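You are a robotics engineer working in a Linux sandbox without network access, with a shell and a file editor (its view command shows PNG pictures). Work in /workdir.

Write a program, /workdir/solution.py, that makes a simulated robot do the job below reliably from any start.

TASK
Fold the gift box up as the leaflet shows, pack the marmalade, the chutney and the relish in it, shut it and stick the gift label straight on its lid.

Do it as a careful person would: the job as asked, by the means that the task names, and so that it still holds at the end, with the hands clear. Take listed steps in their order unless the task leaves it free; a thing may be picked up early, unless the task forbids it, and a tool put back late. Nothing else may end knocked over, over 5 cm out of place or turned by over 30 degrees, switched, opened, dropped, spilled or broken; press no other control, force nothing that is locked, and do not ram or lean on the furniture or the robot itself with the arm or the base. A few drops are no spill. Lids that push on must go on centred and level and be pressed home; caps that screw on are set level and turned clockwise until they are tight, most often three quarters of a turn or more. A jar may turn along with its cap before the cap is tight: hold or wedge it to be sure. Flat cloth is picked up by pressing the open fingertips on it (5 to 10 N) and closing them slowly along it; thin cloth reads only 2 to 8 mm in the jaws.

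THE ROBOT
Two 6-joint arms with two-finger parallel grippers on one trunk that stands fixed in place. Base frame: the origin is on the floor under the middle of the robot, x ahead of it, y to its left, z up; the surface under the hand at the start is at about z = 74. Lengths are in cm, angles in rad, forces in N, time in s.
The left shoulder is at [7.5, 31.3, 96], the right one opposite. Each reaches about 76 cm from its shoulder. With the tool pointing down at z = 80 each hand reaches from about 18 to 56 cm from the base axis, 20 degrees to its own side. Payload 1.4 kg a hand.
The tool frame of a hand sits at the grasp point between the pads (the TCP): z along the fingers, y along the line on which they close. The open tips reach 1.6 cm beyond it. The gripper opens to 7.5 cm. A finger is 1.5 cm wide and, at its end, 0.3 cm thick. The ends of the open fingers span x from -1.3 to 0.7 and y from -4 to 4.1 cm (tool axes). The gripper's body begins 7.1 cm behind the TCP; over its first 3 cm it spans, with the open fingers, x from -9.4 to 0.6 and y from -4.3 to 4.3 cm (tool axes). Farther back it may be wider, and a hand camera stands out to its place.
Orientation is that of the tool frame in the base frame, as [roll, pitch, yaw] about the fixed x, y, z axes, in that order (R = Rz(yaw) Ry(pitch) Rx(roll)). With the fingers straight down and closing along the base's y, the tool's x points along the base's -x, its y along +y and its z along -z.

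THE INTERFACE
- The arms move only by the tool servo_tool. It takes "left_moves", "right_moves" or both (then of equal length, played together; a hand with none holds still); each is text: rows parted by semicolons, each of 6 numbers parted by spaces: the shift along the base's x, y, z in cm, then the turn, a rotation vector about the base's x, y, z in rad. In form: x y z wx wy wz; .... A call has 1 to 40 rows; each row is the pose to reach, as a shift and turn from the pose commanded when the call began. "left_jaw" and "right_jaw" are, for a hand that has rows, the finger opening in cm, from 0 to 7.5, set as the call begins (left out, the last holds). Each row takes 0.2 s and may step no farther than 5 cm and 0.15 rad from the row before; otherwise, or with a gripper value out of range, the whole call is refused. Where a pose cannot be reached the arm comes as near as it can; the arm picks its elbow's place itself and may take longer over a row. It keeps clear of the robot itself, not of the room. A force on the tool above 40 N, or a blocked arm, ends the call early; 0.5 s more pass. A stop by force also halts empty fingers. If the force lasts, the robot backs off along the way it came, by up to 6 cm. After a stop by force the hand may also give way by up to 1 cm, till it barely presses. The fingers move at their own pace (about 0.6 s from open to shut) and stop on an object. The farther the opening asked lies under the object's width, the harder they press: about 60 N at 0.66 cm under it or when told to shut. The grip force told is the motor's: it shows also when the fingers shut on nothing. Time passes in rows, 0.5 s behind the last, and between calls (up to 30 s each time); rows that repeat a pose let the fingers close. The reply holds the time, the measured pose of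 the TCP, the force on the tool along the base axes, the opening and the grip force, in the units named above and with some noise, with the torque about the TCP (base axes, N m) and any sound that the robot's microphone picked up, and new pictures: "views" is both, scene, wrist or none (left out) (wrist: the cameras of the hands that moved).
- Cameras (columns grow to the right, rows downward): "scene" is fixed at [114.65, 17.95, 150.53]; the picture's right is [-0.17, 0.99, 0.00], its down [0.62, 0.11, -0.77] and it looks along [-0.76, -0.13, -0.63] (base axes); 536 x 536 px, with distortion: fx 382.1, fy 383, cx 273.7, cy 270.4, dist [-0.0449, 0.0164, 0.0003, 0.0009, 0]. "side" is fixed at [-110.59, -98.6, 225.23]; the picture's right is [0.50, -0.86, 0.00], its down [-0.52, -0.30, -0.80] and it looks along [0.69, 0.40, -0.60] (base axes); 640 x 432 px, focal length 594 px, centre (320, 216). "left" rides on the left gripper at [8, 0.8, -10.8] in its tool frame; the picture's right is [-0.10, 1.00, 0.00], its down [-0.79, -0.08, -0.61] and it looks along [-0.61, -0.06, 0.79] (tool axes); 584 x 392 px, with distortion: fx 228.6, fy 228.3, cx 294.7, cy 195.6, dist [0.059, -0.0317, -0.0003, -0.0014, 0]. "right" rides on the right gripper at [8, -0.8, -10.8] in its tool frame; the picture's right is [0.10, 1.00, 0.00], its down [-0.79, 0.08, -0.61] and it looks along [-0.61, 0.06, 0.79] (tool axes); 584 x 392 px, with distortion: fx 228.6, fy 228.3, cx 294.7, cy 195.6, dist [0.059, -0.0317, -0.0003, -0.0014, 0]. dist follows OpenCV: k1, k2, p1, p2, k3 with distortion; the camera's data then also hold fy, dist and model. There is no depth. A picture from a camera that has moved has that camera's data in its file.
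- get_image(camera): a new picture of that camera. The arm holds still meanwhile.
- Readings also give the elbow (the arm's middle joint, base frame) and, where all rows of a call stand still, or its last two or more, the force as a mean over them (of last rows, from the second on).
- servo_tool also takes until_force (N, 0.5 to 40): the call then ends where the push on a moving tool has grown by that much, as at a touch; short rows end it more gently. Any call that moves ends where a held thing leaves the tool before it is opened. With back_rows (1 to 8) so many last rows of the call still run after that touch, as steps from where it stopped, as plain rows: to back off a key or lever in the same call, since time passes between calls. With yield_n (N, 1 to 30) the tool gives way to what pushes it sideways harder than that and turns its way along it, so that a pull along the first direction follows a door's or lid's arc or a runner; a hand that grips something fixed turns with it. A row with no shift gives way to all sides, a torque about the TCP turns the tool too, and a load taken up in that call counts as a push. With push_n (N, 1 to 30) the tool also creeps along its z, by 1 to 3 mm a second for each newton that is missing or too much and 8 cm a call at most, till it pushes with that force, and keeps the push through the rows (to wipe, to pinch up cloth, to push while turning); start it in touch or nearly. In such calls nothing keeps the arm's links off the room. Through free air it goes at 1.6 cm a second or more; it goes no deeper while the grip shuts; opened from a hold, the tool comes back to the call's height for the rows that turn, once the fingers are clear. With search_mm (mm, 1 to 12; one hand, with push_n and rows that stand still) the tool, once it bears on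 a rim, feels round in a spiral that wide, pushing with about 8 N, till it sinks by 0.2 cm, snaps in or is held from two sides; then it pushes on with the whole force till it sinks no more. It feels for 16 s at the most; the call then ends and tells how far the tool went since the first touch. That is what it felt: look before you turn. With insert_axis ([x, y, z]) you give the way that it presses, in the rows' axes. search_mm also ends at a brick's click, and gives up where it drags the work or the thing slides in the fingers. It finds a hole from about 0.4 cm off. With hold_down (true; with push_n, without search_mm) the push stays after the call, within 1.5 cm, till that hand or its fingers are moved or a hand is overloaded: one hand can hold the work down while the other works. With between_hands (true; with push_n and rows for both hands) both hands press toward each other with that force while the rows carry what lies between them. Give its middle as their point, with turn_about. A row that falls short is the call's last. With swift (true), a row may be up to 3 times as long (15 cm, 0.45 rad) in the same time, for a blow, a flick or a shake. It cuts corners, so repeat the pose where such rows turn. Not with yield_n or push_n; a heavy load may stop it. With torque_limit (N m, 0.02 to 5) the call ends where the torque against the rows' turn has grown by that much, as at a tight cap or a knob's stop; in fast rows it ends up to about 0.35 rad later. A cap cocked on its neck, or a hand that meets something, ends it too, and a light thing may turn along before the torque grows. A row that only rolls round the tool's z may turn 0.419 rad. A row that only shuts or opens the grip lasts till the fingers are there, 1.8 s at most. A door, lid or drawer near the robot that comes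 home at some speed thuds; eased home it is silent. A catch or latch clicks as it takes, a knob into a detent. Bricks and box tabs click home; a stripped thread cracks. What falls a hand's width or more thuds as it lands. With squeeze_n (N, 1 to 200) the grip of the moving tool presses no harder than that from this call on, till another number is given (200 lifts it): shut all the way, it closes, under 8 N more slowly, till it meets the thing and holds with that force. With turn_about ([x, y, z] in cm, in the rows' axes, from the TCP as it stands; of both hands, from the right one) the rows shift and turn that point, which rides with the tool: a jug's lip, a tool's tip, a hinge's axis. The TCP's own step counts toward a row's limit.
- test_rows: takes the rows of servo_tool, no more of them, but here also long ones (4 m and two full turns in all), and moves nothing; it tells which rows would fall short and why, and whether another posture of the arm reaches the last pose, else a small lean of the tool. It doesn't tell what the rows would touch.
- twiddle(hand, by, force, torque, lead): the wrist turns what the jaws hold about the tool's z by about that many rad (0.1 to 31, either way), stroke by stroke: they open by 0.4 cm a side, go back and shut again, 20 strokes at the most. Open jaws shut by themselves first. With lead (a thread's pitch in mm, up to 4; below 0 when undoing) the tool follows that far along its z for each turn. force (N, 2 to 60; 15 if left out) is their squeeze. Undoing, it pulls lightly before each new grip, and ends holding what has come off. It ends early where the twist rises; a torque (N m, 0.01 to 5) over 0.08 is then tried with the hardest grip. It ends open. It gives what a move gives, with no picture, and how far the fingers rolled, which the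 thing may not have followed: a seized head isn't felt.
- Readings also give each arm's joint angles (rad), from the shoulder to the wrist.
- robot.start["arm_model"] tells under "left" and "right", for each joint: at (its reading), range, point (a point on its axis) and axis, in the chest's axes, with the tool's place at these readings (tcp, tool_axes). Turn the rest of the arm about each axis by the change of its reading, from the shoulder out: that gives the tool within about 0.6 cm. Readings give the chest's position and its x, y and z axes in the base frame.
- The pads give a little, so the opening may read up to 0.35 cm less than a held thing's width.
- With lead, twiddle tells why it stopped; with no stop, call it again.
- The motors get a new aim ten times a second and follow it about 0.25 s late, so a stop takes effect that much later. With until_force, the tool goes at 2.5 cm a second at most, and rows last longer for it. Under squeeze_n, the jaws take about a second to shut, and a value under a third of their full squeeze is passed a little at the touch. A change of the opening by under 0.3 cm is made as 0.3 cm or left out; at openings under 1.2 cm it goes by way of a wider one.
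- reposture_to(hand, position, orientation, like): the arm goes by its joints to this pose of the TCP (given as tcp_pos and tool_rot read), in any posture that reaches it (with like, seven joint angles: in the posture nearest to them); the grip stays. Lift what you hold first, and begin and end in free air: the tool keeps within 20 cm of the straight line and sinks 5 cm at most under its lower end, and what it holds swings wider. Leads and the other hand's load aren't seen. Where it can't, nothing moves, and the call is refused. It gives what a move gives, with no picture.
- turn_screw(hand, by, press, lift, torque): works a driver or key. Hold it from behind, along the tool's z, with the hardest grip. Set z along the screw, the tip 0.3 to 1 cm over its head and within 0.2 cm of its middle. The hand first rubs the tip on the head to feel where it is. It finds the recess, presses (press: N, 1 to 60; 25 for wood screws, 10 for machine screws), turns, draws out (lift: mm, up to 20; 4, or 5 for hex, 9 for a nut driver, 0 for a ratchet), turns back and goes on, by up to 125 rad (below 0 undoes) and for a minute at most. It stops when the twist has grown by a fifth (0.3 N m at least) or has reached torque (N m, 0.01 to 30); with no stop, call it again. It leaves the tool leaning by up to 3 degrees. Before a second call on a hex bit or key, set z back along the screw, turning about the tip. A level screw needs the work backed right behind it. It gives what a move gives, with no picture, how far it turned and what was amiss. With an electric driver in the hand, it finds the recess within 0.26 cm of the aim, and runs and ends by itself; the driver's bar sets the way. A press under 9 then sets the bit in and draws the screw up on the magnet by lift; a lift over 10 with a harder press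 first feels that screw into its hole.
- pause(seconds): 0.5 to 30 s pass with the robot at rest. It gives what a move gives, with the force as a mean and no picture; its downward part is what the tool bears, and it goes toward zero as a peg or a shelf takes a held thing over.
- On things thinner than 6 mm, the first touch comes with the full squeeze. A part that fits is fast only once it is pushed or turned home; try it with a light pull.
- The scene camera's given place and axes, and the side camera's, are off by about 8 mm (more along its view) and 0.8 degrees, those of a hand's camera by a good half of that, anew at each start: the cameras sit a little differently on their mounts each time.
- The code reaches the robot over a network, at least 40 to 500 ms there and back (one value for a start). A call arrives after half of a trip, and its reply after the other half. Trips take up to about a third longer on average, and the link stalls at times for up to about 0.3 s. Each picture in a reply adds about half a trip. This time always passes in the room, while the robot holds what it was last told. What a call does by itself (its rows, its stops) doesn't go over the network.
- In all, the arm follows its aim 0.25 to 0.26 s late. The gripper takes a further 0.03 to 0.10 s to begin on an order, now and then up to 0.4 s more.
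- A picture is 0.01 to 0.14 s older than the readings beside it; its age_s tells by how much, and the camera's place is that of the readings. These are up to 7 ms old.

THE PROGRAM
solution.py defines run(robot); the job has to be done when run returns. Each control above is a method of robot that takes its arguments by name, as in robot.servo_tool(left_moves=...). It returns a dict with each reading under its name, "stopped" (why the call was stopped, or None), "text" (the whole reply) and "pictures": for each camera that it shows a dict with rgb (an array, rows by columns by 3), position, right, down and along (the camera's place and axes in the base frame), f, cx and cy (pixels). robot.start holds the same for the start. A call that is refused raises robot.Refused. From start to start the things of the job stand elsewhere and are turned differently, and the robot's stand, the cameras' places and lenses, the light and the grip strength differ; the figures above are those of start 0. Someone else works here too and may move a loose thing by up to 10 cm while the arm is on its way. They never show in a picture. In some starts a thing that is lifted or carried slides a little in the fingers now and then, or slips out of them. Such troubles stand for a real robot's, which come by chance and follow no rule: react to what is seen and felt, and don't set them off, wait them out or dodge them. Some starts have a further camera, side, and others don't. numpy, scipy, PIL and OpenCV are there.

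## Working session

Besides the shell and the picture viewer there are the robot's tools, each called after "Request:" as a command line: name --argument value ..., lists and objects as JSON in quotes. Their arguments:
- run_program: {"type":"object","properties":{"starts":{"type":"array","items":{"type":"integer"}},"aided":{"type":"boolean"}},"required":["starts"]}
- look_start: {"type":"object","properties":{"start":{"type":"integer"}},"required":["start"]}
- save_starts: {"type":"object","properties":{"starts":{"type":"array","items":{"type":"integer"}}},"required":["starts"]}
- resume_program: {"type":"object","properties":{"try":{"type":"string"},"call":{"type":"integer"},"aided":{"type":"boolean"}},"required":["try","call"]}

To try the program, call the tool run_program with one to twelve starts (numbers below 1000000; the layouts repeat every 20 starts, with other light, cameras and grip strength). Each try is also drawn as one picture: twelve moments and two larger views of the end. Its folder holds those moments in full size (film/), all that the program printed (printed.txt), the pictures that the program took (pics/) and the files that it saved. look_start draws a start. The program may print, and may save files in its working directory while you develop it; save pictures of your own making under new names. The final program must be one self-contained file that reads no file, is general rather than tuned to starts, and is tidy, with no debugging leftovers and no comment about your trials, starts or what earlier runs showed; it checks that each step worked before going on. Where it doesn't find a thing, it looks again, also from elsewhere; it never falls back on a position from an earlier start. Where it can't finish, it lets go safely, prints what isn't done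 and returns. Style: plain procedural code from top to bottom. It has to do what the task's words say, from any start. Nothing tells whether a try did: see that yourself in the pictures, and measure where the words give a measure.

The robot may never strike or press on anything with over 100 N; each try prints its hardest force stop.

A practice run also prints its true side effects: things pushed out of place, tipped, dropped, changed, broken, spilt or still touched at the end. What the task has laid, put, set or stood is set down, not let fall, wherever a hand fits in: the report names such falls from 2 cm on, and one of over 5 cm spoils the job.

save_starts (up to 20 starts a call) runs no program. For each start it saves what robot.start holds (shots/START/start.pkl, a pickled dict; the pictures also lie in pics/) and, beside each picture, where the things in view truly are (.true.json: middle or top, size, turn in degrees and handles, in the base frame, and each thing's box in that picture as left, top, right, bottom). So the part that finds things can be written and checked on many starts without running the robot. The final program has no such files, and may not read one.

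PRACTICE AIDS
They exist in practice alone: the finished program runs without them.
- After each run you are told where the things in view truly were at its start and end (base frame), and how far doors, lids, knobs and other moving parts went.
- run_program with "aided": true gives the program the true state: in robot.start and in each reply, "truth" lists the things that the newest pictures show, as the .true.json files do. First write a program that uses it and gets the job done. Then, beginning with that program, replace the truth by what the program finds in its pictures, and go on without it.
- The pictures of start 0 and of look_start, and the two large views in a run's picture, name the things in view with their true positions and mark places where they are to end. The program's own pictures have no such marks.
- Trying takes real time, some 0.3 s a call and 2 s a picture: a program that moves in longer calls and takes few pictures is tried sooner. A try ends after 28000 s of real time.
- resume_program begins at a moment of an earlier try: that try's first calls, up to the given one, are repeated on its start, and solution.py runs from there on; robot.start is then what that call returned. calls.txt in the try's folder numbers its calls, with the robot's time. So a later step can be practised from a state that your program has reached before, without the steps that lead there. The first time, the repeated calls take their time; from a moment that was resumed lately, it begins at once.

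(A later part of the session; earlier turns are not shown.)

```bash
cd /workdir && cat src/z_dbg.py; cat mk; cat dev/f1.py; cat dev/sub.py; cat lg
```

```text
import pickle, os, time
np.set_printoptions(precision=2, suppress=True, linewidth=200)
TRUTH = {}; CALLS = [0]; REAL = {}; OFF = []; NOTES = []
LONG = {'front wall': 'front', 'back wall': 'back', 'tuck flap': 'tuck', 'lid': 'lid'}
for _s in SIDE: LONG.update({_s + ' front ear': _s + ' front ear', _s + ' back ear': _s + ' back ear', _s + ' outer wall': _s + ' outer', _s + ' wall top': _s + ' top', _s + ' inner wall': _s + ' inner', _s + ' lid wing': _s + ' wing'})
def short(n): return n if ' ' not in n else ''.join(w[0] for w in n.split())
def log(*a):
    if S['robot'] and not OFF: print(CALLS[0], *a, file=open('log.txt', 'a'))
    elif S.get('verbose'): print(*a)
def note(t):
    NOTES.append(t); log('##' if t[0] == ' ' or not S['robot'] else '## %.0fs' % S['reply']['time_s'], t)
class Spy:
    def __init__(self, robot): self.r = robot; self.start = robot.start; self.Refused = robot.Refused
    def __getattr__(self, k):
        def f(**kw):
            t0 = time.time(); r = getattr(self.r, k)(**kw); CALLS[0] += 1; REAL.setdefault(kw.get('camera', k), []).append(time.time() - t0)
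            for t in r.get('truth', []) if r.get('pictures') else []: TRUTH[t['name']] = dict(t, call=CALLS[0])
            for l in r['text'].split('\n'):
                if any(w in l for w in ('out of reach', 'sound', 'heard', 'click', 'thud')) and 'can: row 1 (' not in l: log('!!', l[:170])
            if r.get('stopped') and 'held thing' not in r['stopped']: log('!! stopped', r['stopped'][8:75], *[np.array(r[h + '_joint angles']) for h in SIDE if h in r['stopped']])
            return r
        return f
def save_state(name):
    pickle.dump(({k: v for k, v in S.items() if k not in ('robot', 'reply', 'left', 'right', 'blocks', 'tries', 'views')}, {h: dict(S[h], goal=tuple(S[h]['goal'])) for h in SIDE}, {k: tuple(b) for k, b in S['blocks'].items()}, CALLS[0]), open(name + '.pkl', 'wb'))
def load_state(robot, path):
    a, arms, blocks, CALLS[0] = pickle.load(open('/workdir/runs/' + path + '.pkl', 'rb'))
    if '/c' in path: CALLS[0] = int(path.split('/c')[1])
    S.update(a, tries=[], patience=4, views=[], robot=None, verbose=0); S['blocks'] = {k: Block(*b) for k, b in blocks.items()}
    for h in SIDE: S[h] = dict({'clicked': S['folds'][h + ' outer'] > 75}, **arms[h]); set_goal(h, Step(*arms[h]['goal']))
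    if robot: S.update(robot=Spy(robot), reply=robot.start)
def true_folds(since, T=TRUTH): return {LONG[n[9:]]: t['now'] for n, t in T.items() if 'now' in t and t['call'] > since}
def true_box(T=TRUTH):
    b = T['gift box']; yaw = (b['yaw'] + 90) * DEG
    d = [(np.arctan2(t['axis'][1], t['axis'][0]) - yaw + np.pi / 4) % (np.pi / 2) - np.pi / 4 for n, t in T.items() if 'wall' in n and t['call'] == b['call']]
    return on_table(*b['centre'][:2], yaw + np.mean(d + [0]))
def state_text(box, folds, was_box, was):
    d = inv(was_box) @ box
    return '%.0f %.0f %.0f (%.1f %.1f %.0f) ' % (*box[:2, 3], heading(box) / DEG, *d[:2, 3], heading(d) / DEG) + ' '.join('%s=%.0f(%.0f)' % (short(n), a, was[n]) for n, a in sorted(folds.items()) if abs(a - was[n]) > 3.5)
def tracked(state, fit):
    folds = dict(zip(NAMES[1:], state[3:])); T = on_table(*state[:3] * [1, 1, DEG]); text = ''
    if 'gift box' in TRUTH:
        got = true_folds(CALLS[0] - 3); d = inv(true_box()) @ T
        for sd in SIDE:
            if sd + ' top' in got and sd + ' inner' in got and abs(got[sd + ' top'] - folds[sd + ' top']) < 25: got[sd + ' inner'] += got.pop(sd + ' top') - folds[sd + ' top']
        text = ' '.join('%s=%.0f' % (short(n), a) for n, a in got.items() if abs(a - folds[n]) > 5) + (' tilt %s' % TRUTH['gift box']['tilt'] if TRUTH['gift box']['tilt'] > 1 else '')
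        if np.abs(d[:2, 3]).max() > .3 or abs(heading(d)) > DEG: text += ' off %.1f %.1f %.1f' % (*d[:2, 3], heading(d) / DEG)
    note('  > q%.2f ' % fit + state_text(T, folds, S['box'], S['folds']) + (' TRUE ' + text if text else ''))
    if S['reply']['time_s'] > LIMIT or max(sum(n.startswith(w) for n in NOTES) for w in ('shut_lid', 'press_lid', 'move_label', 'crease')) > 3: raise KeyboardInterrupt
_survey = survey
def survey(hands=tuple(SIDE)):
    _survey(hands)
    if S['robot'] and len(hands) == 2: save_state('c%d' % (CALLS[0] - 2 - len(S['cameras'])))
LIMIT = 2000


def inbox(p): return apply(inv(S['box']), p)
def descr(step):
    T = inv(S['box']) @ step.pose
    return '(%.1f %.1f %.1f z%+.0f%+.0f%+.0f x%+.0f%+.0f%+.0f)' % (*apply(T, TIP), *T[:3, 2] * 9, *T[:3, 0] * 9)
def say(tag, hand, spare, *steps): log(' ', tag, hand[0], '%.2f' % spare, *[descr(s) for s in steps])
def why(hand, step, alone=True):
    q, m = ik(hand, step.pose); a = body(hand, q, step.jaw); q2 = q + give(hand, q, step.force, step.point); b = body(hand, q2, step.jaw)
    o = {'limit%s' % q.round(1): (20 * (min(m, (q2 - Q_LOW).min(), (Q_HIGH - q2).min()) - .05) - S['caution'], 0), 'arms': (min(arms_gap(a, S[other(hand)]['body'][0]) - 1.5, arms_gap(b, S[other(hand)]['body'][1]) - 2.5), 0)}
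    def put(k, g): o[k] = (g.min(), g.argmin())
    put('table', a[:, 2] - TABLE + .6 * ON_FINGER - RADII - MARGINS)
    for k, bl in S['blocks'].items(): put(k, block_distance(bl, a) - RADII - MARGINS - S['caution'])
    for k, f in panel_frames(step.folds).items(): put(k, panel_distance(k, f, a) + 9 * (k in step.touch) * ON_FINGER - RADII - MARGINS)
    put('trunk', np.min([block_distance(bl, p) for bl in TRUNK for p in (a, b)], 0) - RADII - .8 - S['caution'])
    if alone: del o['arms']
    k = min(o, key=lambda k: o[k][0]); return '%s#%d %.2f' % (k, o[k][1], o[k][0])
def chosen(hand, plans, spares, costs, purpose):
    if not (S['robot'] and not OFF or S.get('verbose')): return
    steps, spare = plans[costs.argmin()], spares[:, costs.argmin()]
    say(purpose, hand, spare.min(), steps[1], steps[len(steps) // 2], steps[-3])
    if spare.min() < -0.4 and S.get('verbose'):
        full = np.array([[slack(hand, s, True) for s in p] for p in plans])
        for k in np.argsort(-full.min(1))[:2]: print('    step', full[k].argmin(), descr(plans[k][full[k].argmin()]), why(hand, plans[k][full[k].argmin()]))
    elif spare.min() < 0.1: log('  tight: step', spare.argmin(), 'of', len(steps), why(hand, steps[spare.argmin()]))
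def probe(hand, tag=''):
    if not S['robot']: return
    r = S['reply']; g = S[hand]['goal']
    log('   ', tag, 'at', inbox(apply(where(hand), g.point)), 'lag', S['box'][:3, :3].T @ lag(hand), 'rot', (S['box'][:3, :3].T @ logrot(g.pose[:3, :3] @ where(hand)[:3, :3].T) / DEG).round(0), 'F', (S['box'][:3, :3].T @ r[hand + '_wrist_force']).round(0), 'gap', opening(hand), r[hand + '_finger_force'])
def show(hand):
    if not S['robot']: return
    probe(hand); S['tag'] = 'show'; look('scene'); S['tag'] = None
    if TRUTH: log('     ', state_text(true_box(), true_folds(CALLS[0] - 1), S['box'], S['folds']), 'tilt', TRUTH['gift box']['tilt'])
def label_now(tag):
    if not S['robot']: return
    S['tag'] = 'show'; look('scene'); S['tag'] = None
    if TRUTH: t = TRUTH['gift label']; log(tag, CALLS[0] - t['call'], apply(inv(true_box()), t['centre']), t['yaw'] - TRUTH['gift box']['yaw'], t['tilt'], t['foot_top_z'])
_look = look
def look(name):
    v = _look(name); enc = lambda a: cv2.imencode('.png', a.astype(np.uint8), [cv2.IMWRITE_PNG_COMPRESSION, 1])[1]
    import sys
    pickle.dump(dict(view=(enc(v.rgb), v.pose, v.lens, v.dist, v.name, enc(v.clear)), call=CALLS[0], tag=S.get('tag') or sys._getframe(1).f_code.co_name, box=S['box'], folds=dict(S['folds']), q={h: true_angles(h) for h in SIDE}, gaps={h: opening(h) for h in SIDE},
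                     blocks={k: tuple(b) for k, b in S['blocks'].items()}, note=NOTES[-1:], truth={n: t for n, t in TRUTH.items() if t['call'] == CALLS[0]}), open('views.pkl', 'ab'))
    return v
def wrapped(job):
    t0 = time.time()
    try: job()
    except (Trouble, KeyboardInterrupt) as e: print('GAVE UP', e, [n for n in NOTES if n[0] != ' '][-2:])
    except Exception as e:
        import traceback; traceback.print_exc(file=open('log.txt', 'a')); print('CRASH', repr(e)[:100], traceback.extract_tb(e.__traceback__)[-1][1:3])
    print('real %.0f cpu %.0f jobs %d' % (time.time() - t0, time.process_time(), len([n for n in NOTES if n[0] != ' '])))
    log({k: (len(v), round(sum(v))) for k, v in REAL.items()})
whole_run = run
def main():
    for step in (fold_box, pack_jars, shut_box, label_box): step()
def scratch(robot, job):
    for t in robot.start.get('truth', []): TRUTH[t['name']] = dict(t, call=0)
    wrapped(lambda: job(Spy(robot)))
def resume(robot, job):
    load_state(robot, FROM); wrapped(job)
#!/bin/bash
# ./mk dev/fX.py : from-scratch build
cd /workdir; (cat src/[a-y]_*.py src/z_dbg.py dev/h.py $1; echo "def run(robot): scratch(robot, job)") > solution.py; python3 -c "import solution"
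def job(robot): whole_run(robot)
def sub(p, *pairs):
    s = open(p).read()
    for a, b in zip(pairs[::2], pairs[1::2]):
        assert s.count(a) == 1, (p, a, s.count(a)); s = s.replace(a, b)
    open(p, 'w').write(s)
def redef(p, name, text):
    """replaces (or removes) a top-level function"""
    import re
    s = open(p).read(); m = re.search(r'^def %s\(.*?(?=^\S|\Z)' % name, s, re.S | re.M); assert m, name
    open(p, 'w').write(s[:m.start()] + (text.strip('\n') + '\n\n\n' if text else '') + s[m.end():])
#!/bin/bash
grep -v 'unseen\|tight:' /workdir/runs/$1_start$2/log.txt | sed -E 's/ +/ /g; s/\[ /[/g; s/(\([-0-9. ]+z[-+0-9]+ x[-+0-9]+\)) \(.*/\1/' | cut -c1-${3:-170}
```

```bash
cd /workdir && cat src/f_track.py src/d_cam.py
```

```text
# ---------------------------------------------------------------- following the card
# A state of the card: x, y, the base's turn and each further panel's fold, in degrees.

NAMES = list(PANELS)
STATE = ['x', 'y'] + NAMES


def card_marks():
    """Points on the edges and points within the panels: the panel's number, the place, the way out of the panel and the number of the crease that it lies on, if any."""
    edges, faces = [], []
    for k, (name, panel) in enumerate(PANELS.items()):
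        points, normals = edge_samples(panel.corners, 0.9, 1, 0.4)
        kin = [j for j, near in enumerate(PANELS) if near == panel.parent or PANELS[near].parent == name]
        creases = np.max([max(j, k) * (outside(PANELS[NAMES[j]].corners, points + 0.2 * normals) < 0) for j in kin], 0)
        edges += [(k, *points[n], CARD / 2, *normals[n], 0, j) for n, j in enumerate(creases) if n % 2 or not j]
        faces += [(k, *point, CARD / 2, 0, 0, 0, 0) for depth in (0.7, 2.5) for point in (points - depth * normals)[creases == 0][::2] if outside(panel.corners, point) < -0.6]
    return np.array(edges), np.array(faces)


EDGE_MARKS, FACE_MARKS = card_marks()


def edge_marks(states):
    """The marks on cut edges and on creases that are folded."""
    folds = np.abs(states[:, 2 + EDGE_MARKS[:, 7].astype(int)]).max(0)
    return EDGE_MARKS[(EDGE_MARKS[:, 7] == 0) | (folds > 45)]


def card_cues(view):
    """For each pixel, how much it is card, and how plain an edge of the card is there, as a tensor over the edge's direction."""
    rgb, red = hues(view)
    card = likeness(view, 'card')
    shades = np.dstack([np.clip(red, 0.2, 0.6) / 0.02, np.log(rgb[..., 0] + 25) / 0.05])
    dx, dy = (cv2.Sobel(shades, -1, 1 - k, k) / 8 for k in (0, 1))
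    tensor = np.dstack([(dx * dx).sum(2), 2 * (dx * dy).sum(2), (dy * dy).sum(2)])
    tensor *= ((cv2.dilate(card, np.ones((5, 5))) > 0) / (tensor[..., 0] + tensor[..., 2] + 2))[..., None]
    return np.dstack([card, tensor - [0.2, 0, 0.2]]).astype(np.float32) * view.clear[..., None]


def state_frames(states):
    frames = {'base': pose(turn(EZ, states[:, 2] * DEG), states[:, :3] * [1, 1, 0] + TABLE * EZ)}
    for name, angles in zip(NAMES[1:], states.T[3:]):
        panel = PANELS[name]
        frames[name] = frames[panel.parent] @ placed(turn([panel.out[1], -panel.out[0], 0], angles * DEG), panel.hinge, panel.hinge)
    return np.stack(list(frames.values()), 1)


def place_marks(frames, marks, eye):
    """Where the marks lie on the faces that are turned to an eye, the ways out of the panels and the faces' normals."""
    own = frames[:, marks[:, 0].astype(int), :3]
    points, out = (np.einsum('kpij,pj->kpi', own[..., :3], part) for part in (marks[:, 1:4], marks[:, 4:7]))
    facing = own[..., 2] * np.sign(((eye - points - own[..., 3]) * own[..., 2]).sum(2, keepdims=True))
    return points + own[..., 3] + facing * CARD / 2, out, facing


def across_edges(view, points, out, facing):
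    """The marks' pixels, and the ways in the picture that lead straight out over their edges."""
    pixels = project(view, points)
    along = project(view, points + 0.1 * np.cross(facing, out)) - pixels
    return pixels, along[..., ::-1] * [-1, 1] / np.sqrt((along ** 2).sum(-1, keepdims=True) + 0.003)


def in_sight(frames, marks, points, out, eye):
    """Which marks an eye sees as edges, and which of them lie on the outline of the whole card."""
    seen, outermost = np.ones((2, *points.shape[:2]), bool)
    for panel, back in zip(PANELS.values(), np.linalg.inv(frames).swapaxes(0, 1)):
        far, near = apply(back, points + 0.25 * out), apply(back, eye[None])
        above, eye_above = far[..., 2:] - CARD / 2, near[..., 2:] - CARD / 2
        passing = outside(panel.corners, far + (near - far) * above / (above - eye_above + 1e-9)) > 0
        seen &= passing | (above * np.sign(eye_above) > -0.1)[..., 0]
        outermost &= passing
    return outermost | seen & (marks[:, 7] == 0), outermost


def agreement(sights, states, panels=NAMES, edges=True, alike=False):
    """How well each of the states puts some panels where the pictures show card and edges of card."""
    frames, numbers = state_frames(states), [NAMES.index(name) for name in panels]
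    on_edges, on_faces = (marks[np.isin(marks[:, 0], numbers)] for marks in (edge_marks(states), FACE_MARKS))
    total, own = np.zeros(len(states)), slice(1 if alike else None)
    for view, cues in sights:
        eye = view.pose[:3, 3]
        points, _, facing = place_marks(frames, on_faces, eye)
        pixels, breadth = project(view, points), np.minimum(2 * (facing * unit(eye - points)).sum(2), 0.5)
        total += (breadth * np.minimum(sample(cues, pixels)[..., 0], not edges) * in_picture(view, pixels) + np.minimum(points[..., 2] - TABLE - 0.2, 0)).sum(1)
        if edges:
            marks = place_marks(frames, on_edges, eye)
            pixels, ways = across_edges(view, *marks)
            plain = (sample(cues, pixels)[..., 1:] * ways[..., [0, 0, 1]] * ways[..., [0, 1, 1]]).sum(2)
            total += (plain * in_picture(view, pixels) * in_sight(frames[own], on_edges, marks[0][own], marks[1][own], eye)[0]).sum(1)
    return total


def varied(state, names, changes):
    states = np.tile(state, (len(changes) + 1, 1))
    states[1:, [STATE.index(name) for name in names]] += changes
    return states


def seek_pose(sights, state, sizes, reach=1, **options):
    for size in sizes:
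        states = varied(state, STATE[:3], size * np.mgrid[(slice(-reach, reach + 1),) * 3].reshape(3, -1).T * [1, 1, 2.5])
        state = states[agreement(sights, states, alike=True, **options).argmax()]
    return state


def seek_folds(sights, state, expected, guesses):
    for name in filter(lambda name: 'top' not in name and not fast(name), NAMES[1:]):
        flaps = [flap for flap in NAMES if PANELS[flap].parent == name and not PANELS[flap].out @ PANELS[name].out]
        creases, angles = [name], np.arange(-60, 181 if 'inner' in name else 140, 20 / panel_length(name))[:, None]
        if 'inner' in name:
            creases, angles = [name, PANELS[name].parent], angles * [1, 0] + np.interp(angles, [45, 180], [0, 90]) * [-1, 1]
        states = varied(state, creases, angles - [state[STATE.index(crease)] for crease in creases])
        strange = np.abs(states - np.clip(states, *np.sort(guesses, 0)[[0, -1]]))
        doubt = 0.5 * np.log1p(((states - expected) / 10) ** 2) + np.clip(0.2 * strange - 3, 0, 10)
        state = states[np.argmax(agreement(sights, states, [name] + flaps) - doubt[:, 3:].sum(1))]
    return state


def edge_offsets(view, pixels, ways, reach):
    """How far out from each pixel the card's red ends, and how plainly, up to 1."""
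    steps = np.arange(-2 * reach, 2 * reach + 0.1, 0.5)
    red = np.clip(sample(hues(view)[1], pixels[:, None] + steps[:, None] * ways[:, None]), 0.1, 0.55)
    middles = steps[1:-1]
    falls = np.maximum(red[:, :-2] - red[:, 2:], 0)
    peaks = middles[(falls * np.exp(-0.5 * (middles / reach) ** 2)).argmax(1)]
    falls = (falls * (np.abs(middles - peaks[:, None]) < 1.2)) ** 2 + 1e-9
    return falls @ middles / falls.sum(1), np.clip(np.sqrt(falls.max(1)) / 0.04 - 1, 0, 1) * in_picture(view, pixels) * sample(view.clear, pixels[None])[0]


def refine_card(views, state, guess, reaches=(3, 2.5, 2, 1.5, 1.5)):
    """Fits a state and the cameras' poses closely to the card's edges; gives it, the share of the edges in sight that were found, and those poses."""
    first, count, tweaks = np.where(np.abs(guess - state) < 15, guess, state), len(state), np.zeros((len(views), 6))
    doubts = np.ravel([[0.12] * 3 + [0.25 * DEG] * 3 if view.name in SIDE else [0.12] * 3 + [0.03 * DEG] * 3 for view in views])
    edges = edge_marks(state[None])
    for reach in reaches:
        frames, rows, misses, shares = state_frames(varied(state, STATE, 0.02 * np.eye(count))), [], [], []
        for k, view in enumerate(views):
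            view = view._replace(pose=nudge(view.pose, tweaks[k]))
            marks = place_marks(frames, edges, view.pose[:3, 3])
            pixels, ways = across_edges(view, *marks)
            slopes = np.zeros((count + tweaks.size, len(edges), 2))
            slopes[:count] = (pixels[1:] - pixels[0]) / 0.02
            slopes[count + 6 * k:][:6] = [(project(view._replace(pose=nudge(view.pose, step)), marks[0][0]) - pixels[0]) / 1e-4 for step in 1e-4 * np.eye(6)]
            (seen,), (outermost,) = in_sight(frames[:1], edges, marks[0][:1], marks[1][:1], view.pose[:3, 3]) & (np.ptp(marks[2], axis=0).max(1) < 0.5)
            offsets, plain = edge_offsets(view, pixels[0], ways[0], reach)
            weights = seen * plain / (1 + (3 * offsets / reach) ** 2)
            rows.append(((slopes * ways[0]).sum(2) * np.sqrt(weights)).T)
            misses.append(offsets * np.sqrt(weights))
            shares.append([weights @ outermost, (outermost * in_picture(view, pixels[0]) * sample(view.clear, pixels[:1])[0]).sum() + 1])
        flat = (np.abs(state) < 3) & (np.arange(count) > 2) & ((reach < 2) | (np.abs(guess) < 3))
        spreads = np.r_[np.where(flat | list(map(fast, STATE)), 0.5, 15), doubts]
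        wanted = np.r_[first * ~flat - state, -tweaks.ravel()]
        change = np.linalg.lstsq(np.concatenate(rows + [np.diag(1 / spreads)]), np.concatenate(misses + [wanted / spreads]), rcond=None)[0]
        state, tweaks = state + change[:count], tweaks + change[count:].reshape(-1, 6)
    return state, np.divide(*np.sum(shares, 0)), [nudge(view.pose, tweak) for view, tweak in zip(views, tweaks)]


def fit_card(views, guesses):
    """The state of the card that the views show, sought from each guess in turn till one fits well, and how well it fits."""
    cues = list(map(card_cues, views))
    rough, coarse = ([(view, cv2.GaussianBlur(cue, (0, 0), blur)) for view, cue in zip(views, cues)] for blur in (4, 1.6))
    found = []
    for moved in (0.6, 3, 0):
        for guess in guesses:
            state = seek_pose(rough, seek_pose(rough, guess, [3], 4, edges=False), [1.5, 1.5, 0.7], edges=False) if moved > 1 else guess
            state = seek_folds(coarse, seek_pose(coarse, state, [0.6] * bool(moved), 2), guess, guesses)
            found.append(refine_card(views, seek_folds(coarse, seek_pose(coarse, state, [0.5, 0.25]), guess, guesses), guess)[:2])
            if found[-1][1] > 0.55:
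                return found[-1]
    return max(found, key=lambda one: one[1])


def card_state():
    return np.array([*S['box'][:2, 3], heading(S['box']) / DEG] + [S['folds'][name] for name in NAMES[1:]], float)


def note_box(T):
    """The jars in the box go along with it."""
    for name in filter(packed, JARS):
        S['blocks'][name] = jar_block(apply(T @ inv(S['box']), S['blocks'][name].pose[:3, 3]))
    S['box'] = T


def fit_sprung(views):
    """Seeks the card as it stands when the tabs of its sides have not held."""
    folds, sides = S['folds'], [side for side in SIDE if roll(side) > 150]
    S['folds'] = {**folds, 'front': 73, 'back': 66, **{side + part: angle for side in sides for part, angle in [(' outer', 48), (' top', 41), (' inner', 63)]}}
    found = fit_card(views, [card_state()])
    S['folds'] = folds
    return found


def track(views, least):
    """Takes the box's pose and its folds from the views, if they fit at least so well."""
    state, fit = fit_card(views, [card_state(), S['seen']])
    if fit < 0.42 and max(map(roll, SIDE)) > 150 and not any(map(packed, JARS)):
        sprung = fit_sprung(views)
        state, fit = sprung if sprung[1] > fit + 0.1 else (state, fit)
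    tracked(state, fit)
    if fit > least:
        note_box(on_table(*state[:3] * [1, 1, DEG]))
        S['folds'].update(zip(NAMES[1:], state[3:]))
        S['folds'].update(dict.fromkeys([*filter(fast, NAMES), *(side + ' outer' for side in filter(locked, SIDE)), *['lid', 'tuck'] * shut()], 90))
        S.update(seen=card_state(), views=views, most={name: max(S['most'][name], S['folds'][name]) for name in NAMES})
    return fit > least


def turn_cameras(hands, points, offset):
    """Takes hands to places near an offset from the box, mirrored for the right hand, from which their cameras see some points."""
    for hand in hands:
        let_go(hand)
    steps, goals = {}, {hand: S[hand]['goal'] for hand in hands}
    for hand in hands:
        steps[hand] = viewpoint(hand, points, S['box'][:3, 3] + np.multiply(offset, [1, SIDE[hand], 1]))
        set_goal(hand, steps[hand])
    for hand in hands:
        set_goal(hand, goals[hand])
    travel({hand: [steps[hand]] for hand in hands})


def survey(hands=tuple(SIDE)):
    """Looks how the box stands and how far each crease is folded, from other places too if need be. A hand that holds the box leaves it last."""
    if not S['robot']:
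        return travel({hand: [parked(hand)] for hand in hands})
    rims = place_marks(state_frames(card_state()[None]), EDGE_MARKS[EDGE_MARKS[:, 7] == 0][::4], ZERO)[0][0]
    for *offset, least in [(-6, 19, 30, 0.37), (4, 14, 34, 0.34), (-10, 26, 36, 0.3), (0, 24, 28, 0.26)]:
        last = [hand for hand in hands if S[hand]['holding']] or list(filter(busy, hands))
        try:
            for some in filter(None, [[hand for hand in hands if hand not in last], last]):
                turn_cameras(some, rims, offset)
        except Trouble as trouble:
            note('TROUBLE in survey %s' % trouble)
            for hand in last:
                let_go(hand)
            continue
        for hand in hands:
            anchor(hand)
        if track([look(name) for name in [*hands, *S['cameras']]], least):
            return
    raise Trouble('the box is not to be made out')


def box_unmoved(hands):
    """Tells from a glance whether the box is where it is thought to be; if so, the hands make up for the little that they are off until they travel again."""
    if not S['robot']:
        return True
    views = [look(name) for name in [*hands, *S['cameras']][:3]]
    state, fit, cameras = refine_card(views, card_state(), card_state(), (6, 4, 3, 2, 1.5))
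    errors = [S['box'] @ inv(on_table(*state[:3] * [1, 1, DEG])) @ camera @ inv(view.pose) for view, camera in zip(views, cameras)]
    slips = {hand: (error @ where(hand) - where(hand))[:3, 3] * [1, 1, 0] for hand, error in zip(hands, errors)}
    log('glance %.2f' % fit, *[slip[:2] for slip in slips.values()])
    if fit < 0.22 or np.abs(list(slips.values())).max() > 1:
        return False
    for hand in hands:
        S[hand]['base'] = shift(0.85 * slips[hand]) @ S[hand]['base']
    return True


def approach(plans):
    travel(plans)
    check(box_unmoved(plans), 'the box has been moved')


# ---------------------------------------------------------------- cameras

View = namedtuple('View', 'rgb pose lens dist name clear')  # clear is 0 where the robot may be in the picture, else 1
PLATFORM = np.array(balls(range(-5, 16, 4), range(-42, 43, 3), [83.5], 3.6, 0) + balls([0], [0], range(88, 170, 4), 5, 0))[:, :4]


def camera_pose(picture):
    return pose(np.array([picture['right'], picture['down'], picture['along']]).T, picture['position'])


def view_of(name, picture):
    """A picture with the best known pose of its camera."""
    lens = np.array([[picture['f'], 0, picture['cx']], [0, picture.get('fy', picture['f']), picture['cy']], [0, 0, 1]])
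    T = where(name) @ S[name]['mount'] if name in SIDE else S['cameras'][name]
    view = View(np.asarray(picture['rgb']), T, lens, np.array(picture.get('dist', np.zeros(5)), float), name, np.ones(np.shape(picture['rgb'])[:2], np.float32))
    parts = [PLATFORM]
    for hand in SIDE:
        q = true_angles(hand)
        parts += [np.c_[body(hand, q, opening(hand)), RADII + 0.25], np.linspace([6, 30 * SIDE[hand], 92, 7], [*links(hand, q)[2][:3, 3], 6], 8)]
    parts = np.concatenate(parts)
    for pixel, (x, y, depth), radius in zip(project(view, parts[:, :3]), apply(inv(T), parts[:, :3]), parts[:, 3]):
        if depth > 1.5 * radius:
            size = picture['f'] * radius / depth * np.array([np.linalg.norm([x, y, depth]) / depth, 1]) + 2
            cv2.ellipse(view.clear, pixel.round().astype(int).tolist(), size.astype(int).tolist(), np.arctan2(y, x) / DEG, 0, 360, 0, -1)
    return view


def look(name):
    return view_of(name, S['robot'].get_image(camera=name)['pictures'][name])


def project(view, points):
    x, y, z = np.moveaxis(apply(inv(view.pose), points), -1, 0)
    x, y = x / np.maximum(z, 0.01), y / np.maximum(z, 0.01)
    k1, k2, p1, p2, k3 = view.dist
    r2 = np.minimum(x * x + y * y, 2.6)
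    scale = 1 + k1 * r2 + k2 * r2 ** 2 + k3 * r2 ** 3
    bent = np.stack([x * scale + 2 * p1 * x * y + p2 * (r2 + 2 * x * x), y * scale + p1 * (r2 + 2 * y * y) + 2 * p2 * x * y], -1)
    return np.where((x * x + y * y < 9)[..., None], bent * np.diag(view.lens)[:2] + view.lens[:2, 2], -999)


def rays(view, pixels):
    straight = cv2.undistortPoints(np.reshape(pixels, (-1, 1, 2)).astype(float), view.lens, view.dist)[:, 0]
    return np.c_[straight, np.ones(len(straight))] @ view.pose[:3, :3].T


def on_level(view, pixels, z):
    way = rays(view, pixels)
    return view.pose[:3, 3] + way * (z - view.pose[2, 3]) / way[:, 2:]


def in_picture(view, pixels, border=3):
    return ((pixels > border) & (pixels < np.array(view.rgb.shape[1::-1]) - border)).all(-1)


def sample(image, pixels):
    """An image's values at an array of places, rows by columns by 2."""
    return cv2.remap(image, (pixels - 0.5).astype(np.float32), None, cv2.INTER_LINEAR, borderMode=cv2.BORDER_REPLICATE)
```

```bash
cd /workdir && cat src/e_see.py; cat dev/t8.py; cat dev/o.py; cat dev/h.py
```

```text
# ---------------------------------------------------------------- finding things

def rectangle(low_x, high_x, half):
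    return np.array([(low_x, -half), (low_x, half), (high_x, half), (high_x, -half)])


def disc(radius, middle=(0, 0)):
    return radius * turn(EZ, np.arange(0, 360, 10) * DEG)[:, :2, 0] + middle


def hull(points):
    return cv2.convexHull(np.float32(points[:, :2]), clockwise=True)[:, 0].astype(float)


def hues(view):
    """The smoothed picture and its redness."""
    rgb = cv2.GaussianBlur(view.rgb.astype(np.float32), (0, 0), 0.6)
    return rgb, (rgb[..., 0] - rgb[..., 1]) / (rgb[..., 0] + rgb[..., 1] + 25)


def likeness(view, thing):
    """How much each pixel has the colour of a thing, from -1 to 1."""
    rgb, red = hues(view)
    r, g, b = np.moveaxis(rgb, -1, 0)
    pale = (b + 10) / (g + 10)
    table = np.median(np.r_[pale[(red > 0.03) & (red < 0.15) & (g > 130)], 0.7])
    white = (pale - table) / max(0.98 - table, 0.1)
    tests = {'card': [np.where((red > 0.2) & (g - b < 0.17 * (r - b) + 4), 6 * red - 1.2, np.where((red > 0.03) & (g > 70), -1, -0.1))],
             'tray': [(150 - r) / 40, (r - b - 15) / 10],
             'marmalade': [(r - b - 100) / 30, (g - b - 30) / 20],
             'chutney': [(red - 0.16) / 0.08, (0.25 * (r - b) - g + b) / 6],
             'relish': [(g - r) / 15],
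             'label': [(b / (cv2.dilate(b, np.ones((31, 31))) + 1) - 0.76) / 0.1, (g - 110) / 30],
             'feeder': [np.clip((white - 0.47) / 0.27, 0, 1) * (g - 140) / 40],
             'leaflet': [(pale - 0.79 - 0.15 * np.log((g + 10) / 170)) / 0.07, (g - 60) / 20]}
    return np.clip(np.min(tests[thing], 0), -1, 1).astype(np.float32)


def match(views, thing, shapes, level, around, spread, yaws, grain=0.5):
    """The level pose near a point at which weighted shapes best cover a thing's colour in the views, and how well they do, up to 1."""
    reach = int(max(np.linalg.norm(corners, axis=1).max() for corners, _ in shapes) / grain) + 2
    steps = grain * np.arange(-reach - int(spread / grain), reach + int(spread / grain) + 1)
    ground = np.dstack(np.meshgrid(around[0] + steps, around[1] + steps, level))
    votes, counts = np.zeros((2, len(steps), len(steps)), np.float32)
    for view in views:
        pixels = project(view, ground)
        seen = in_picture(view, pixels) * sample(view.clear, pixels)
        votes += seen * sample(likeness(view, thing), pixels)
        counts += seen
    found, votes = [], cv2.GaussianBlur(votes / np.maximum(counts, 1), (0, 0), 0.12 / grain)
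    for yaw in yaws:
        pattern = np.zeros((2 * reach + 1,) * 2, np.float32)
        for corners, weight in shapes:
            cv2.fillPoly(pattern, [np.round(16 * (corners @ turn(EZ, yaw)[:2, :2].T / grain + reach)).astype(np.int32)], weight, shift=4)
        _, best, _, at = cv2.minMaxLoc(cv2.matchTemplate(votes, pattern, cv2.TM_CCORR))
        found.append((pose(turn(EZ, yaw), ground[at[1] + reach, at[0] + reach]), best / np.abs(pattern).sum()))
    return max(found, key=lambda one: one[1])


HALF = [(-11.1, 0), (-11.4, .7), (-12.1, 1.0), (-12.09, 9.5), (-11.88, 9.5), (-11.73, 12.16), (-10.29, 14.7), (-6.5, 14.7), (-6.1, 14.25), (-5.78, 14.25),
        (-5.78, 16.33), (-5.38, 16.33), (-5.38, 17), (-5.08, 23.2), (5.08, 23.2), (5.38, 17), (5.38, 16.33), (5.78, 16.33), (5.78, 14.25), (6.1, 14.25), (6.5, 14.7), (10.29, 14.7),
        (11.75, 12.16), (11.9, 9.5), (12.13, 9.5), (12.45, 8.72), (12.78, 10.45), (13.88, 11.94), (15.37, 13.19), (16.98, 14.25), (20.42, 14.25), (22.38, 8.72), (23.13, 8.72),
        (23.13, 8.25), (26.9, 8.25), (27.9, 7.98), (28.63, 7.25), (28.89, 6.25), (28.89, 0)]
OUTLINE = np.array(whole(HALF))


def edge_samples(corners, gap=0.6, least=1.2, trim=0.35):
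    """Points along the longer edges of an outline, and their outward normals."""
    points, normals = [], []
    for a, b, normal in zip(corners, np.roll(corners, -1, 0), edge_normals(corners)):
        length = np.linalg.norm(b - a)
        if length >= least:
            for along in np.linspace(trim, length - trim, max(2, int(length / gap))):
                points.append(a + along * (b - a) / length)
                normals.append(normal)
    return np.array(points), np.array(normals)


def blank_edges(view, reach):
    """Points of the flat blank's outline, the pixels within reach where card turns to table there, and the ways across the edge."""
    points, normals = edge_samples(OUTLINE)
    on_tab = (np.abs(points[:, 1]) > 23) & (np.abs(np.abs(points[:, 0]) - 3) < 1.4)
    facing = ((view.pose[:2, 3] - points) * normals).sum(1) > 0
    points, normals = np.c_[points, np.where(facing, 0, CARD)], np.c_[normals, 0 * facing]
    pixels = project(view, points)
    along = project(view, points + 0.1 * np.cross(EZ, normals)) - pixels
    ways = along[:, ::-1] * [1, -1] / (np.linalg.norm(along, axis=1, keepdims=True) + 1e-9)
    ways *= np.sign(((project(view, points + 0.1 * normals) - pixels) * ways).sum(1, keepdims=True))
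    steps = np.arange(-reach - 4, reach + 4.01, 0.5)
    lines, k, (rgb, red) = pixels[:, None] + steps[:, None] * ways[:, None], np.arange(8, len(steps) - 8), hues(view)
    red, green = sample(red, lines), sample(rgb[..., 1], lines)
    within, beyond = (red[:, k - 6] + red[:, k - 8]) / 2, (red[:, k + 6] + red[:, k + 8]) / 2
    falls = (red[:, k - 2] - red[:, k + 2]) * (1 - 0.3 * np.abs(steps[k]) / reach)
    falls *= (within > 0.36) & (beyond < 0.3) & (beyond > 0.02) & (green[:, k + 6] > green[:, k - 6] + 20)
    best = k[falls.argmax(1)]
    light = np.take_along_axis(sample((view.rgb[..., 1].astype(np.float32) / 255) ** 2.2, lines), best[:, None] + np.arange(-6, 7), 1)
    card, table = light[:, :2].mean(1, keepdims=True), light[:, -2:].mean(1, keepdims=True)
    bare = np.clip((light - card) / (table - card + 1e-6), -0.3, 1.3).sum(1)
    found = pixels + (steps[best] + 0.5 * (6.8 - bare))[:, None] * ways
    good = (falls.max(1) > 0.08) & in_picture(view, found, 5) & ~on_tab
    return points[good], found[good], ways[good]


def sight_blank(view):
    """A camera's pose in the frame of the flat blank and the weight of that knowledge, if the blank shows well."""
    blank = match([view], 'card', [(OUTLINE, 1)], TABLE, S['box'][:2, 3], 14, heading(S['box']) + np.arange(-24, 25, 2) * DEG)[0]
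    view = view._replace(pose=inv(blank) @ view.pose)
    for reach in (16, 10, 5, 3, 2):
        points, pixels, normals = blank_edges(view, reach)
        if len(points) < 70:
            return None
        fit = least_squares(lambda x: np.r_[((project(view._replace(pose=nudge(view.pose, x)), points) - pixels) * normals).sum(1), x / [3, 3, 3, 0.15, 0.15, 0.15]],
                            np.zeros(6), loss='cauchy', f_scale=reach / 4)
        view = view._replace(pose=nudge(view.pose, fit.x))
    if np.percentile(np.abs(fit.fun), 80) > 0.7:
        return None
    doubt = 0.3 * np.linalg.inv(fit.jac.T @ fit.jac + 1e-6 * np.eye(6)) + np.diag([0.04] * 3 + [0.0015] * 3) ** 2
    return view.pose, np.linalg.cholesky(np.linalg.inv(doubt)).T


def solve_arms(sights):
    """Finds the joints' offsets, the places of the shoulders and cameras and the blank's pose that fit the hands' sights of the blank, and gives the misfit."""
    blank, mounts = S['box'], {hand: S[hand]['mount'] for hand in SIDE}
    homes = {hand: ik(hand, pose(DOWN, [33, 30 * s, 85]))[0] for hand, s in SIDE.items()}  # here the readings tell the tool's place best
    sagged = {hand: q + unread(hand, q) for hand, q in homes.items()}

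    def misses(x):
        S['box'] = blank @ pose(turn(EZ, x[2]), [x[0], x[1], 0])
        parts = [x[3:] / np.tile([0.45 * DEG] * 3 + [2.5 * DEG] * 3 + [0.3, 0.3, 0.65] + [0.3 * DEG] * 3 + [0.15] * 3, 2)]
        for hand, errors in zip(SIDE, x[3:].reshape(2, -1)):
            base = placed(turn(EY, -0.83 * DEG), as_read(hand, homes[hand])[:3, 3] + errors[12:], as_read(hand, sagged[hand] + errors[:6])[:3, 3])
            S[hand].update(offset=errors[:6], mount=nudge(mounts[hand], errors[6:12]), base=base, stand=base)
            angles, cameras, weights = map(np.array, zip(*sights[hand]))
            miss = np.linalg.inv(S['box'] @ cameras) @ fk(hand, angles + errors[:6]) @ S[hand]['mount']
            parts.append((weights @ np.c_[miss[:, :3, 3], logrot(miss[:, :3, :3])][..., None]).ravel())
        return np.concatenate(parts)
    misfit = np.sqrt(np.mean(misses(least_squares(misses, np.zeros(33), loss='soft_l1', f_scale=2).x) ** 2))
    log('cal %.2f n=%d' % (misfit, sum(map(len, sights.values()))))
    return misfit


def viewpoint(hand, targets, eye, roll=None):
    """A step that has a hand's camera at about eye, with the targets in its picture and clear of the fingers; roll is a wish for the last joint."""
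    eyes = eye + np.mgrid[-9:10:3, -9:10:4.5, -4:9:4].reshape(3, -1, 1).transpose(1, 2, 0)
    along = unit(unit(targets - eyes).mean(1, keepdims=True))
    sideways = unit(np.cross(along, EX + 0.01 * EY))
    turns = np.concatenate([turn(EZ, np.arange(0, 360, 20) * DEG) @ turn(EY, pitch * DEG) for pitch in (18, 27)])
    poses = placed(np.stack([np.cross(sideways, along), sideways, along], -1) @ turns, eyes, S[hand]['mount'][:3, 3]).reshape(-1, 4, 4)
    cameras, (q, margin), now = poses @ S[hand]['mount'], ik(hand, poses), ik(hand, where(hand))[0]
    x, y, z = np.moveaxis(apply(np.linalg.inv(cameras), targets), -1, 0)
    lost = ((abs(x) > 1.2 * z) | (y < -0.8 * z) | (y > 0.33 * z)).mean(1) + 0.5 * ((abs(x) < 0.6 * z) & (y > -0.1 * z)).mean(1)
    costs = np.linalg.norm(cameras[:, :3, 3] - eye, axis=1) + 80 * lost + 999 * (margin < 0.13) + (3 * np.linalg.norm(q - now, axis=1) + 2 * abs(q[:, 5]) if roll is None else 12 * abs(q[:, 5] - roll))
    steps = Step(poses[np.argsort(costs)[:500]], S[hand]['goal'].jaw)
    roomy = slack_of_reachable(hand, steps) > 1.2
    return steps._replace(pose=steps.pose[roomy.argmax()]) if roomy.any() else parked(hand)


def look_at(hand, target, away, roll=None):
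    travel({hand: [viewpoint(hand, target + np.c_[disc(7), np.zeros(36)], target + away, roll)]})
    return look(hand)


def look_round_blank(higher):
    """Looks at the flat blank from many places; gives the views with their joint angles, and each hand's sights of the blank."""
    target, looks, sights = apply(S['box'], [4, 0, 0]), [], {hand: [] for hand in SIDE}
    for hand, s in SIDE.items():
        for x, y, z, roll in [(8, 24, 22, -1.6), (-6, 10, 32, -0.9), (6, 8, 28, 0), (-8, 16, 24, 0.6), (-4, 4, 30, 1.5), (4, 20, 28, 1.3)]:
            looks.append((look_at(hand, target, [x, s * y, z + higher], roll), true_angles(hand)))
            if sight := sight_blank(looks[-1][0]):
                sights[hand].append((true_angles(hand), *sight))
        park(hand)
    return looks, sights


def calibrate_arms():
    """Finds the flat blank, learns the errors of the arms from looks at it, and gives those views."""
    views = [view_of(*item) for item in S['robot'].start['pictures'].items()]
    given = {hand: {key: S[hand][key] for key in ('offset', 'base', 'stand', 'mount')} for hand in SIDE}
    for higher in (0, 3, 6):
        S['box'], fit = match(views, 'card', [(OUTLINE, 1)], TABLE, (40, 0), 45, np.arange(-90, 91, 3) * DEG)
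        S['blocks'] = {'things': Block(np.eye(4), [0, -99, 0], [99, 99, TABLE + 8]),
                       'leaflet': Block(np.eye(4), [max(S['box'][0, 3], 25) + 30, -99, 0], [199, 99, TABLE + 28])}
        travel({hand: [parked(hand)._replace(jaw=0)] for hand in SIDE})
        if fit > 0.35:
            looks, sights = look_round_blank(higher)
            good = min(map(len, sights.values())) > 2 and solve_arms(sights) < 2.5
            for hand in SIDE:
                S[hand].update({} if good else given[hand])
                anchor(hand)
            if good:
                return [view._replace(pose=fk(view.name, q + S[view.name]['offset']) @ S[view.name]['mount']) for view, q in looks]
        views = [look(name) for name in [*SIDE, *S['cameras']]]
    raise Trouble('the flat box is not to be made out')


def calibrate_cameras():
    """Learns the poses of the fixed cameras from the flat blank and gives their views; one that doesn't see it is left out from now on."""
    views = [look(name) for name in S['cameras']]
    S['cameras'] = {view.name: S['box'] @ sight[0] for view in views if (sight := sight_blank(view))}
    return [view._replace(pose=S['cameras'][view.name]) for view in views if view.name in S['cameras']]


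import sys; sys.path.insert(0, '/workdir')
exec(open('dev/o.py').read())
def first(run, last=40):
    f = open(f'/workdir/runs/{run}/views.pkl', 'rb'); out = []
    while True:
        try: r = pickle.load(f)
        except EOFError: return out
        if r['call'] > last: return out
        v = r['view']; r['view'] = View(cv2.imdecode(v[0], 1), *v[1:5], cv2.imdecode(v[5], 0).astype(np.float32)); out.append(r)
if __name__ == '__main__':
    R = first('114_start63'); print([(r['call'], r['view'].name, r['tag']) for r in R])
"""offline helpers for the new code base: exec(open('dev/o.py').read())"""
import sys, json, glob, pickle
sys.path.insert(0, '/workdir/dev')
from mont import mont
from PIL import Image
import solution as s
from solution import *
def start(i): return pickle.load(open(f'/workdir/shots/{i}/start.pkl', 'rb'))
def read_pose(r, h): return pose(Rotation.from_euler('xyz', r[h + '_tool_rot']).as_matrix(), r[h + '_tcp_pos'])
def file_view(f):
    p = json.load(open(f[:-3] + 'json')); p['rgb'] = np.array(Image.open(f).convert('RGB')); name = f[:-4].split('_')[-1]
    if name in SIDE:
        st = start(0); C = camera_pose(p); C[:3, :3] = rotvec(logrot(C[:3, :3]))
        S['reply'][name + '_joint angles'] = np.insert(ik(name, C @ inv(inv(read_pose(st, name)) @ camera_pose(st['pictures'][name])))[0], 2, 0)
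    else: S.setdefault('cameras', {}).setdefault(name, camera_pose(p))
    return view_of(name, p)
def wire(im, v, pts, k=1, col=(0, 255, 0)):
    pts = np.r_[pts, pts[:1]]
    for a, b in zip(pts, pts[1:]):
        uv = project(v, np.linspace(a, b, 12)); uv = uv[uv[:, 0] > -900] * k - .5
        if len(uv) > 1: cv2.polylines(im, [np.round(uv * 16).astype(np.int32)], False, col, 1, cv2.LINE_AA, 4)
def overlay(v, k=1, changes=None):
    im = cv2.resize(v.rgb, None, fx=k, fy=k, interpolation=cv2.INTER_CUBIC)
    for n, T in panel_frames(changes).items(): wire(im, v, apply(T, np.c_[PANELS[n].corners, [CARD] * len(PANELS[n].corners)]), k)
    return im
def records(run):
    f = open(f'/workdir/runs/{run}/views.pkl', 'rb'); out = []
    while True:
        try: r = pickle.load(f)
        except EOFError: return out
        v = r['view']; r['view'] = View(cv2.imdecode(v[0], 1), *v[1:5], cv2.imdecode(v[5], 0).astype(np.float32)); out.append(r)
class Still:
    Refused = KeyError
    def __init__(self, st): self.start = st
    def reposture_to(self, **kw): return self.start
def start_views(i):
    st = start(i); begin(Still(st)); return [view_of(*it) for it in st['pictures'].items()]
def calibrated(i):
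    """run 098's views with the poses of the present calibration"""
    start_views(i); R = records(f'098_start{i}'); S['box'] = R[0]['box']; ss = {h: [] for h in SIDE}; last = {h: motor_angles(h) for h in SIDE}; out = []
    for r in R:
        h = r['view'].name
        if h in SIDE:
            q = r['q'][h]; S[h]['swung'] = np.sign(q[0] - last[h][0]); last[h] = q; r['t'] = q + unread(h, q); g = not r['tag'] and sight_blank(r['view'])
            if g: ss[h].append((r['t'], *g))
    solve_arms(ss)
    for r in R:
        v = r['view']; h = v.name
        out.append((r['tag'], tuple(v._replace(pose=fk(h, r['t'] + S[h]['offset']) @ S[h]['mount'] if h in SIDE else S['box'] @ sight_blank(v)[0]))))
    return out
def surveys(run):
    """groups of records taken together"""
    out = []
    for r in records(run):
        if r['tag'] in ('<listcomp>', 'survey'):
            if out and out[-1][-1]['call'] == r['call'] - 1: out[-1].append(r)
            else: out.append([r])
    return out
def around(v, box, im=None, k=1, size=(440, 330), half=27):
    im = v.rgb if im is None else im; c = project(v, apply(box, [5, 0, 3])) * k; d = np.linalg.norm(v.pose[:3, 3] - box[:3, 3]); sc = size[0] / (2 * half * v.lens[0, 0] / d * k)
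    if v.name in SIDE: return cv2.resize(im, size, interpolation=cv2.INTER_AREA)
    return cv2.warpAffine(im, np.array([[sc, 0, size[0] / 2 - sc * c[0]], [0, sc, size[1] / 2 - sc * c[1]]]), size, flags=cv2.INTER_CUBIC)
```

```bash
cd /workdir && ./lg 114 63 | head -20; for d in runs/11[0-4]_start*; do echo "$(basename $d) $(grep -h ' things' $d/log.txt | tr '\n' ' ') $(grep -h ' tray' $d/log.txt | head -1) $(grep -h ' jars' $d/log.txt | head -1 | sed -E 's/array\([^)]*\)//g; s/np.float[0-9]+//g; s/[ (),]+/ /g')"; done 2>/dev/null | sed -E 's/ +/ /g' | grep things | awk '{print}' | tail -50
```

```text
29 cal 1.58 n=12
33 things [0.89 0.4 0.83]
35 tray 0.5368899 [7. 96.5]
35 jars ('m', array([47.4, -92.9]), np.float32(0.0)) ('c', array([73.2, -70.2]), np.float32(0.0)) ('r', array([71.6, -81. ]), np.float32(0.0))
37 tray 0.5366934 [0. 0.]
37 jars ('m', array([65.7, -104.2]), np.float32(0.12)) ('c', array([87.5, -67.5]), np.float32(0.0)) ('r', array([67.8, -93.4]), np.float32(0.1))
39 tray 0.5327878 [0. 0.]
39 jars ('m', array([27.7, -80.8]), np.float32(0.28)) ('c', array([51.2, -24.8]), np.float32(0.09)) ('r', array([41.8, -69.8]), np.float32(0.12))
41 {'reposture_to': (4, 6), 'servo_tool': (20, 80), 'left': (6, 11), 'right': (9, 11), 'scene': (1, 1), 'side': (1, 1)}
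112_start0 33 things [0.75 0.49 0.77] 35 tray 0.56412184 [0. 0.] 35 jars 'm' 0.57 'c' 0.87 'r' 0.85 
112_start1 33 things [0.69 0.65 0.78] 35 tray 0.53549147 [1. 1.5] 35 jars 'm' 0.37 'c' 0.87 'r' 0.74 
112_start12 33 things [0.77 0.44 0.85] 35 tray 0.5702644 [0.5 1.5] 35 jars 'm' 0.88 'c' 0.87 'r' 0.75 
112_start15 33 things [0.87 0.56 0.76] 35 tray 0.50557405 [-1. -1.] 35 jars 'm' 0.31 'c' 0.88 'r' 0.62 
112_start16 33 things [0.57 0.59 0.83] 35 tray 0.49661463 [-0.5 1. ] 35 jars 'm' 0.85 'c' 0.83 'r' 0.87 
112_start18 33 things [0.76 0.59 0.62] 35 tray 0.7396297 [0. 1.] 35 jars 'm' 0.82 'c' 0.86 'r' 0.89 
112_start2 33 things [0.74 0.69 0.8 ] 35 tray 0.7342563 [0. 0.5] 35 jars 'm' 0.9 'c' 0.89 'r' 0.91 
112_start3 33 things [0.8 0.42 0.83] 35 tray 0.52967715 [0. 0.5] 35 jars 'm' 0.7 'c' 0.88 'r' 0.74 
112_start5 33 things [0.85 0.57 0.83] 35 tray 0.7257846 [-0.5 0.5] 35 jars 'm' 0.89 'c' 0.87 'r' 0.91 
112_start6 33 things [0.75 0.65 0.84] 35 tray 0.70400286 [-0.5 0.5] 35 jars 'm' 0.81 'c' 0.88 'r' 0.9 
112_start8 33 things [0.77 0.57 0.82] 35 tray 0.68944114 [0. 1.] 35 jars 'm' 0.9 'c' 0.88 'r' 0.9 
112_start9 33 things [0.85 0.41 0.83] 35 tray 0.34902868 [22.5 25.5] 35 jars 'm' 0.23 'c' 0.87 'r' 0.56 
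113_start26 33 things [0.85 0.6 0.77] 35 tray 0.6674744 [-1. 0.5] 35 jars 'm' 0.89 'c' 0.87 'r' 0.91 
113_start28 33 things [0.82 0.63 0.8 ] 35 tray 0.6969446 [-0.5 1. ] 35 jars 'm' 0.9 'c' 0.87 'r' 0.89 
113_start29 33 things [0.86 0.57 0.81] 35 tray 0.48085928 [0. 0.5] 35 jars 'm' 0.63 'c' 0.86 'r' 0.5 
113_start32 33 things [0.74 0.3 0.83] 37 things [0.75 0.29 0.82] 41 things [0.77 0.3 0.82] 43 tray 0.26741087 [ 42.5 -93. ] 43 jars 'm' 0.76 'c' 0.86 'r' 0.71 
113_start35 33 things [0.48 0.69 0.57] 35 tray 0.4396764 [-0.5 -0.5] 35 jars 'm' 0.47 'c' 0.88 'r' 0.6 
113_start36 33 things [0.55 0.69 0.84] 35 tray 0.5893924 [0. 0.5] 35 jars 'm' 0.57 'c' 0.87 'r' 0.55 
113_start37 33 things [0.78 0.64 0.81] 35 tray 0.6431631 [-0.5 0.5] 35 jars 'm' 0.87 'c' 0.87 'r' 0.9 
113_start38 33 things [0.74 0.63 0.65] 35 tray 0.6055373 [0. 0.5] 35 jars 'm' 0.86 'c' 0.87 'r' 0.86 
113_start40 33 things [0.88 0.56 0.82] 35 tray 0.44203058 [0.5 0. ] 35 jars 'm' 0.62 'c' 0.88 'r' 0.58 
113_start42 33 things [0.69 0.69 0.79] 35 tray 0.7569218 [0. 1.] 35 jars 'm' 0.88 'c' 0.87 'r' 0.92 
113_start43 33 things [0.81 0.5 0.82] 35 tray 0.57086664 [1. 1.5] 35 jars 'm' 0.88 'c' 0.87 'r' 0.81 
113_start44 33 things [0.68 0.75 0.82] 35 tray 0.70683604 [-0.5 0.5] 35 jars 'm' 0.89 'c' 0.87 'r' 0.9 
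114_start45 33 things [0.72 0.62 0.79] 35 tray 0.67577934 [-1. 0.5] 35 jars 'm' 0.91 'c' 0.88 'r' 0.92 
114_start47 33 things [0.77 0.63 0.81] 35 tray 0.61910874 [0. 1.] 35 jars 'm' 0.84 'c' 0.88 'r' 0.88 
114_start49 33 things [0.53 0.48 0.83] 35 tray 0.4297067 [0. 0.5] 35 jars 'm' 0.88 'c' 0.74 'r' 0.89 
114_start50 33 things [0.86 0.5 0.83] 35 tray 0.51800996 [0.5 1. ] 35 jars 'm' 0.9 'c' 0.87 'r' 0.92 
114_start51 33 things [0.55 0.51 0.86] 35 tray 0.41981518 [0. 1.] 35 jars 'm' 0.38 'c' 0.88 'r' 0.66 
114_start52 33 things [0.67 0.43 0.79] 35 tray 0.54251087 [2.5 0.5] 35 jars 'm' 0.81 'c' 0.87 'r' 0.72 
114_start53 33 things [0.7 0.43 0.87] 35 tray 0.3555238 [ 44.5 -89. ] 35 jars 'm' 0.51 'c' 0.85 'r' 0.3 
114_start54 33 things [0.71 0.53 0.86] 35 tray 0.6783838 [0. 1.] 35 jars 'm' 0.89 'c' 0.86 'r' 0.91 
114_start57 33 things [0.83 0.61 0.8 ] 35 tray 0.49797207 [ 3. -1.5] 35 jars 'm' 0.52 'c' 0.89 'r' 0.65 
114_start59 33 things [0.87 0.44 0.83] 35 tray 0.36557218 [ 48. -58.] 35 jars 'm' 0.54 'c' 0.83 'r' 0.5 
114_start61 33 things [0.88 0.58 0.79] 35 tray 0.49660313 [0. 0.5] 35 jars 'm' 0.84 'c' 0.89 'r' 0.9 
114_start63 33 things [0.89 0.4 0.83] 35 tray 0.5368899 [ 7. 96.5] 35 jars 'm' 0.0 'c' 0.0 'r' 0.0 
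```

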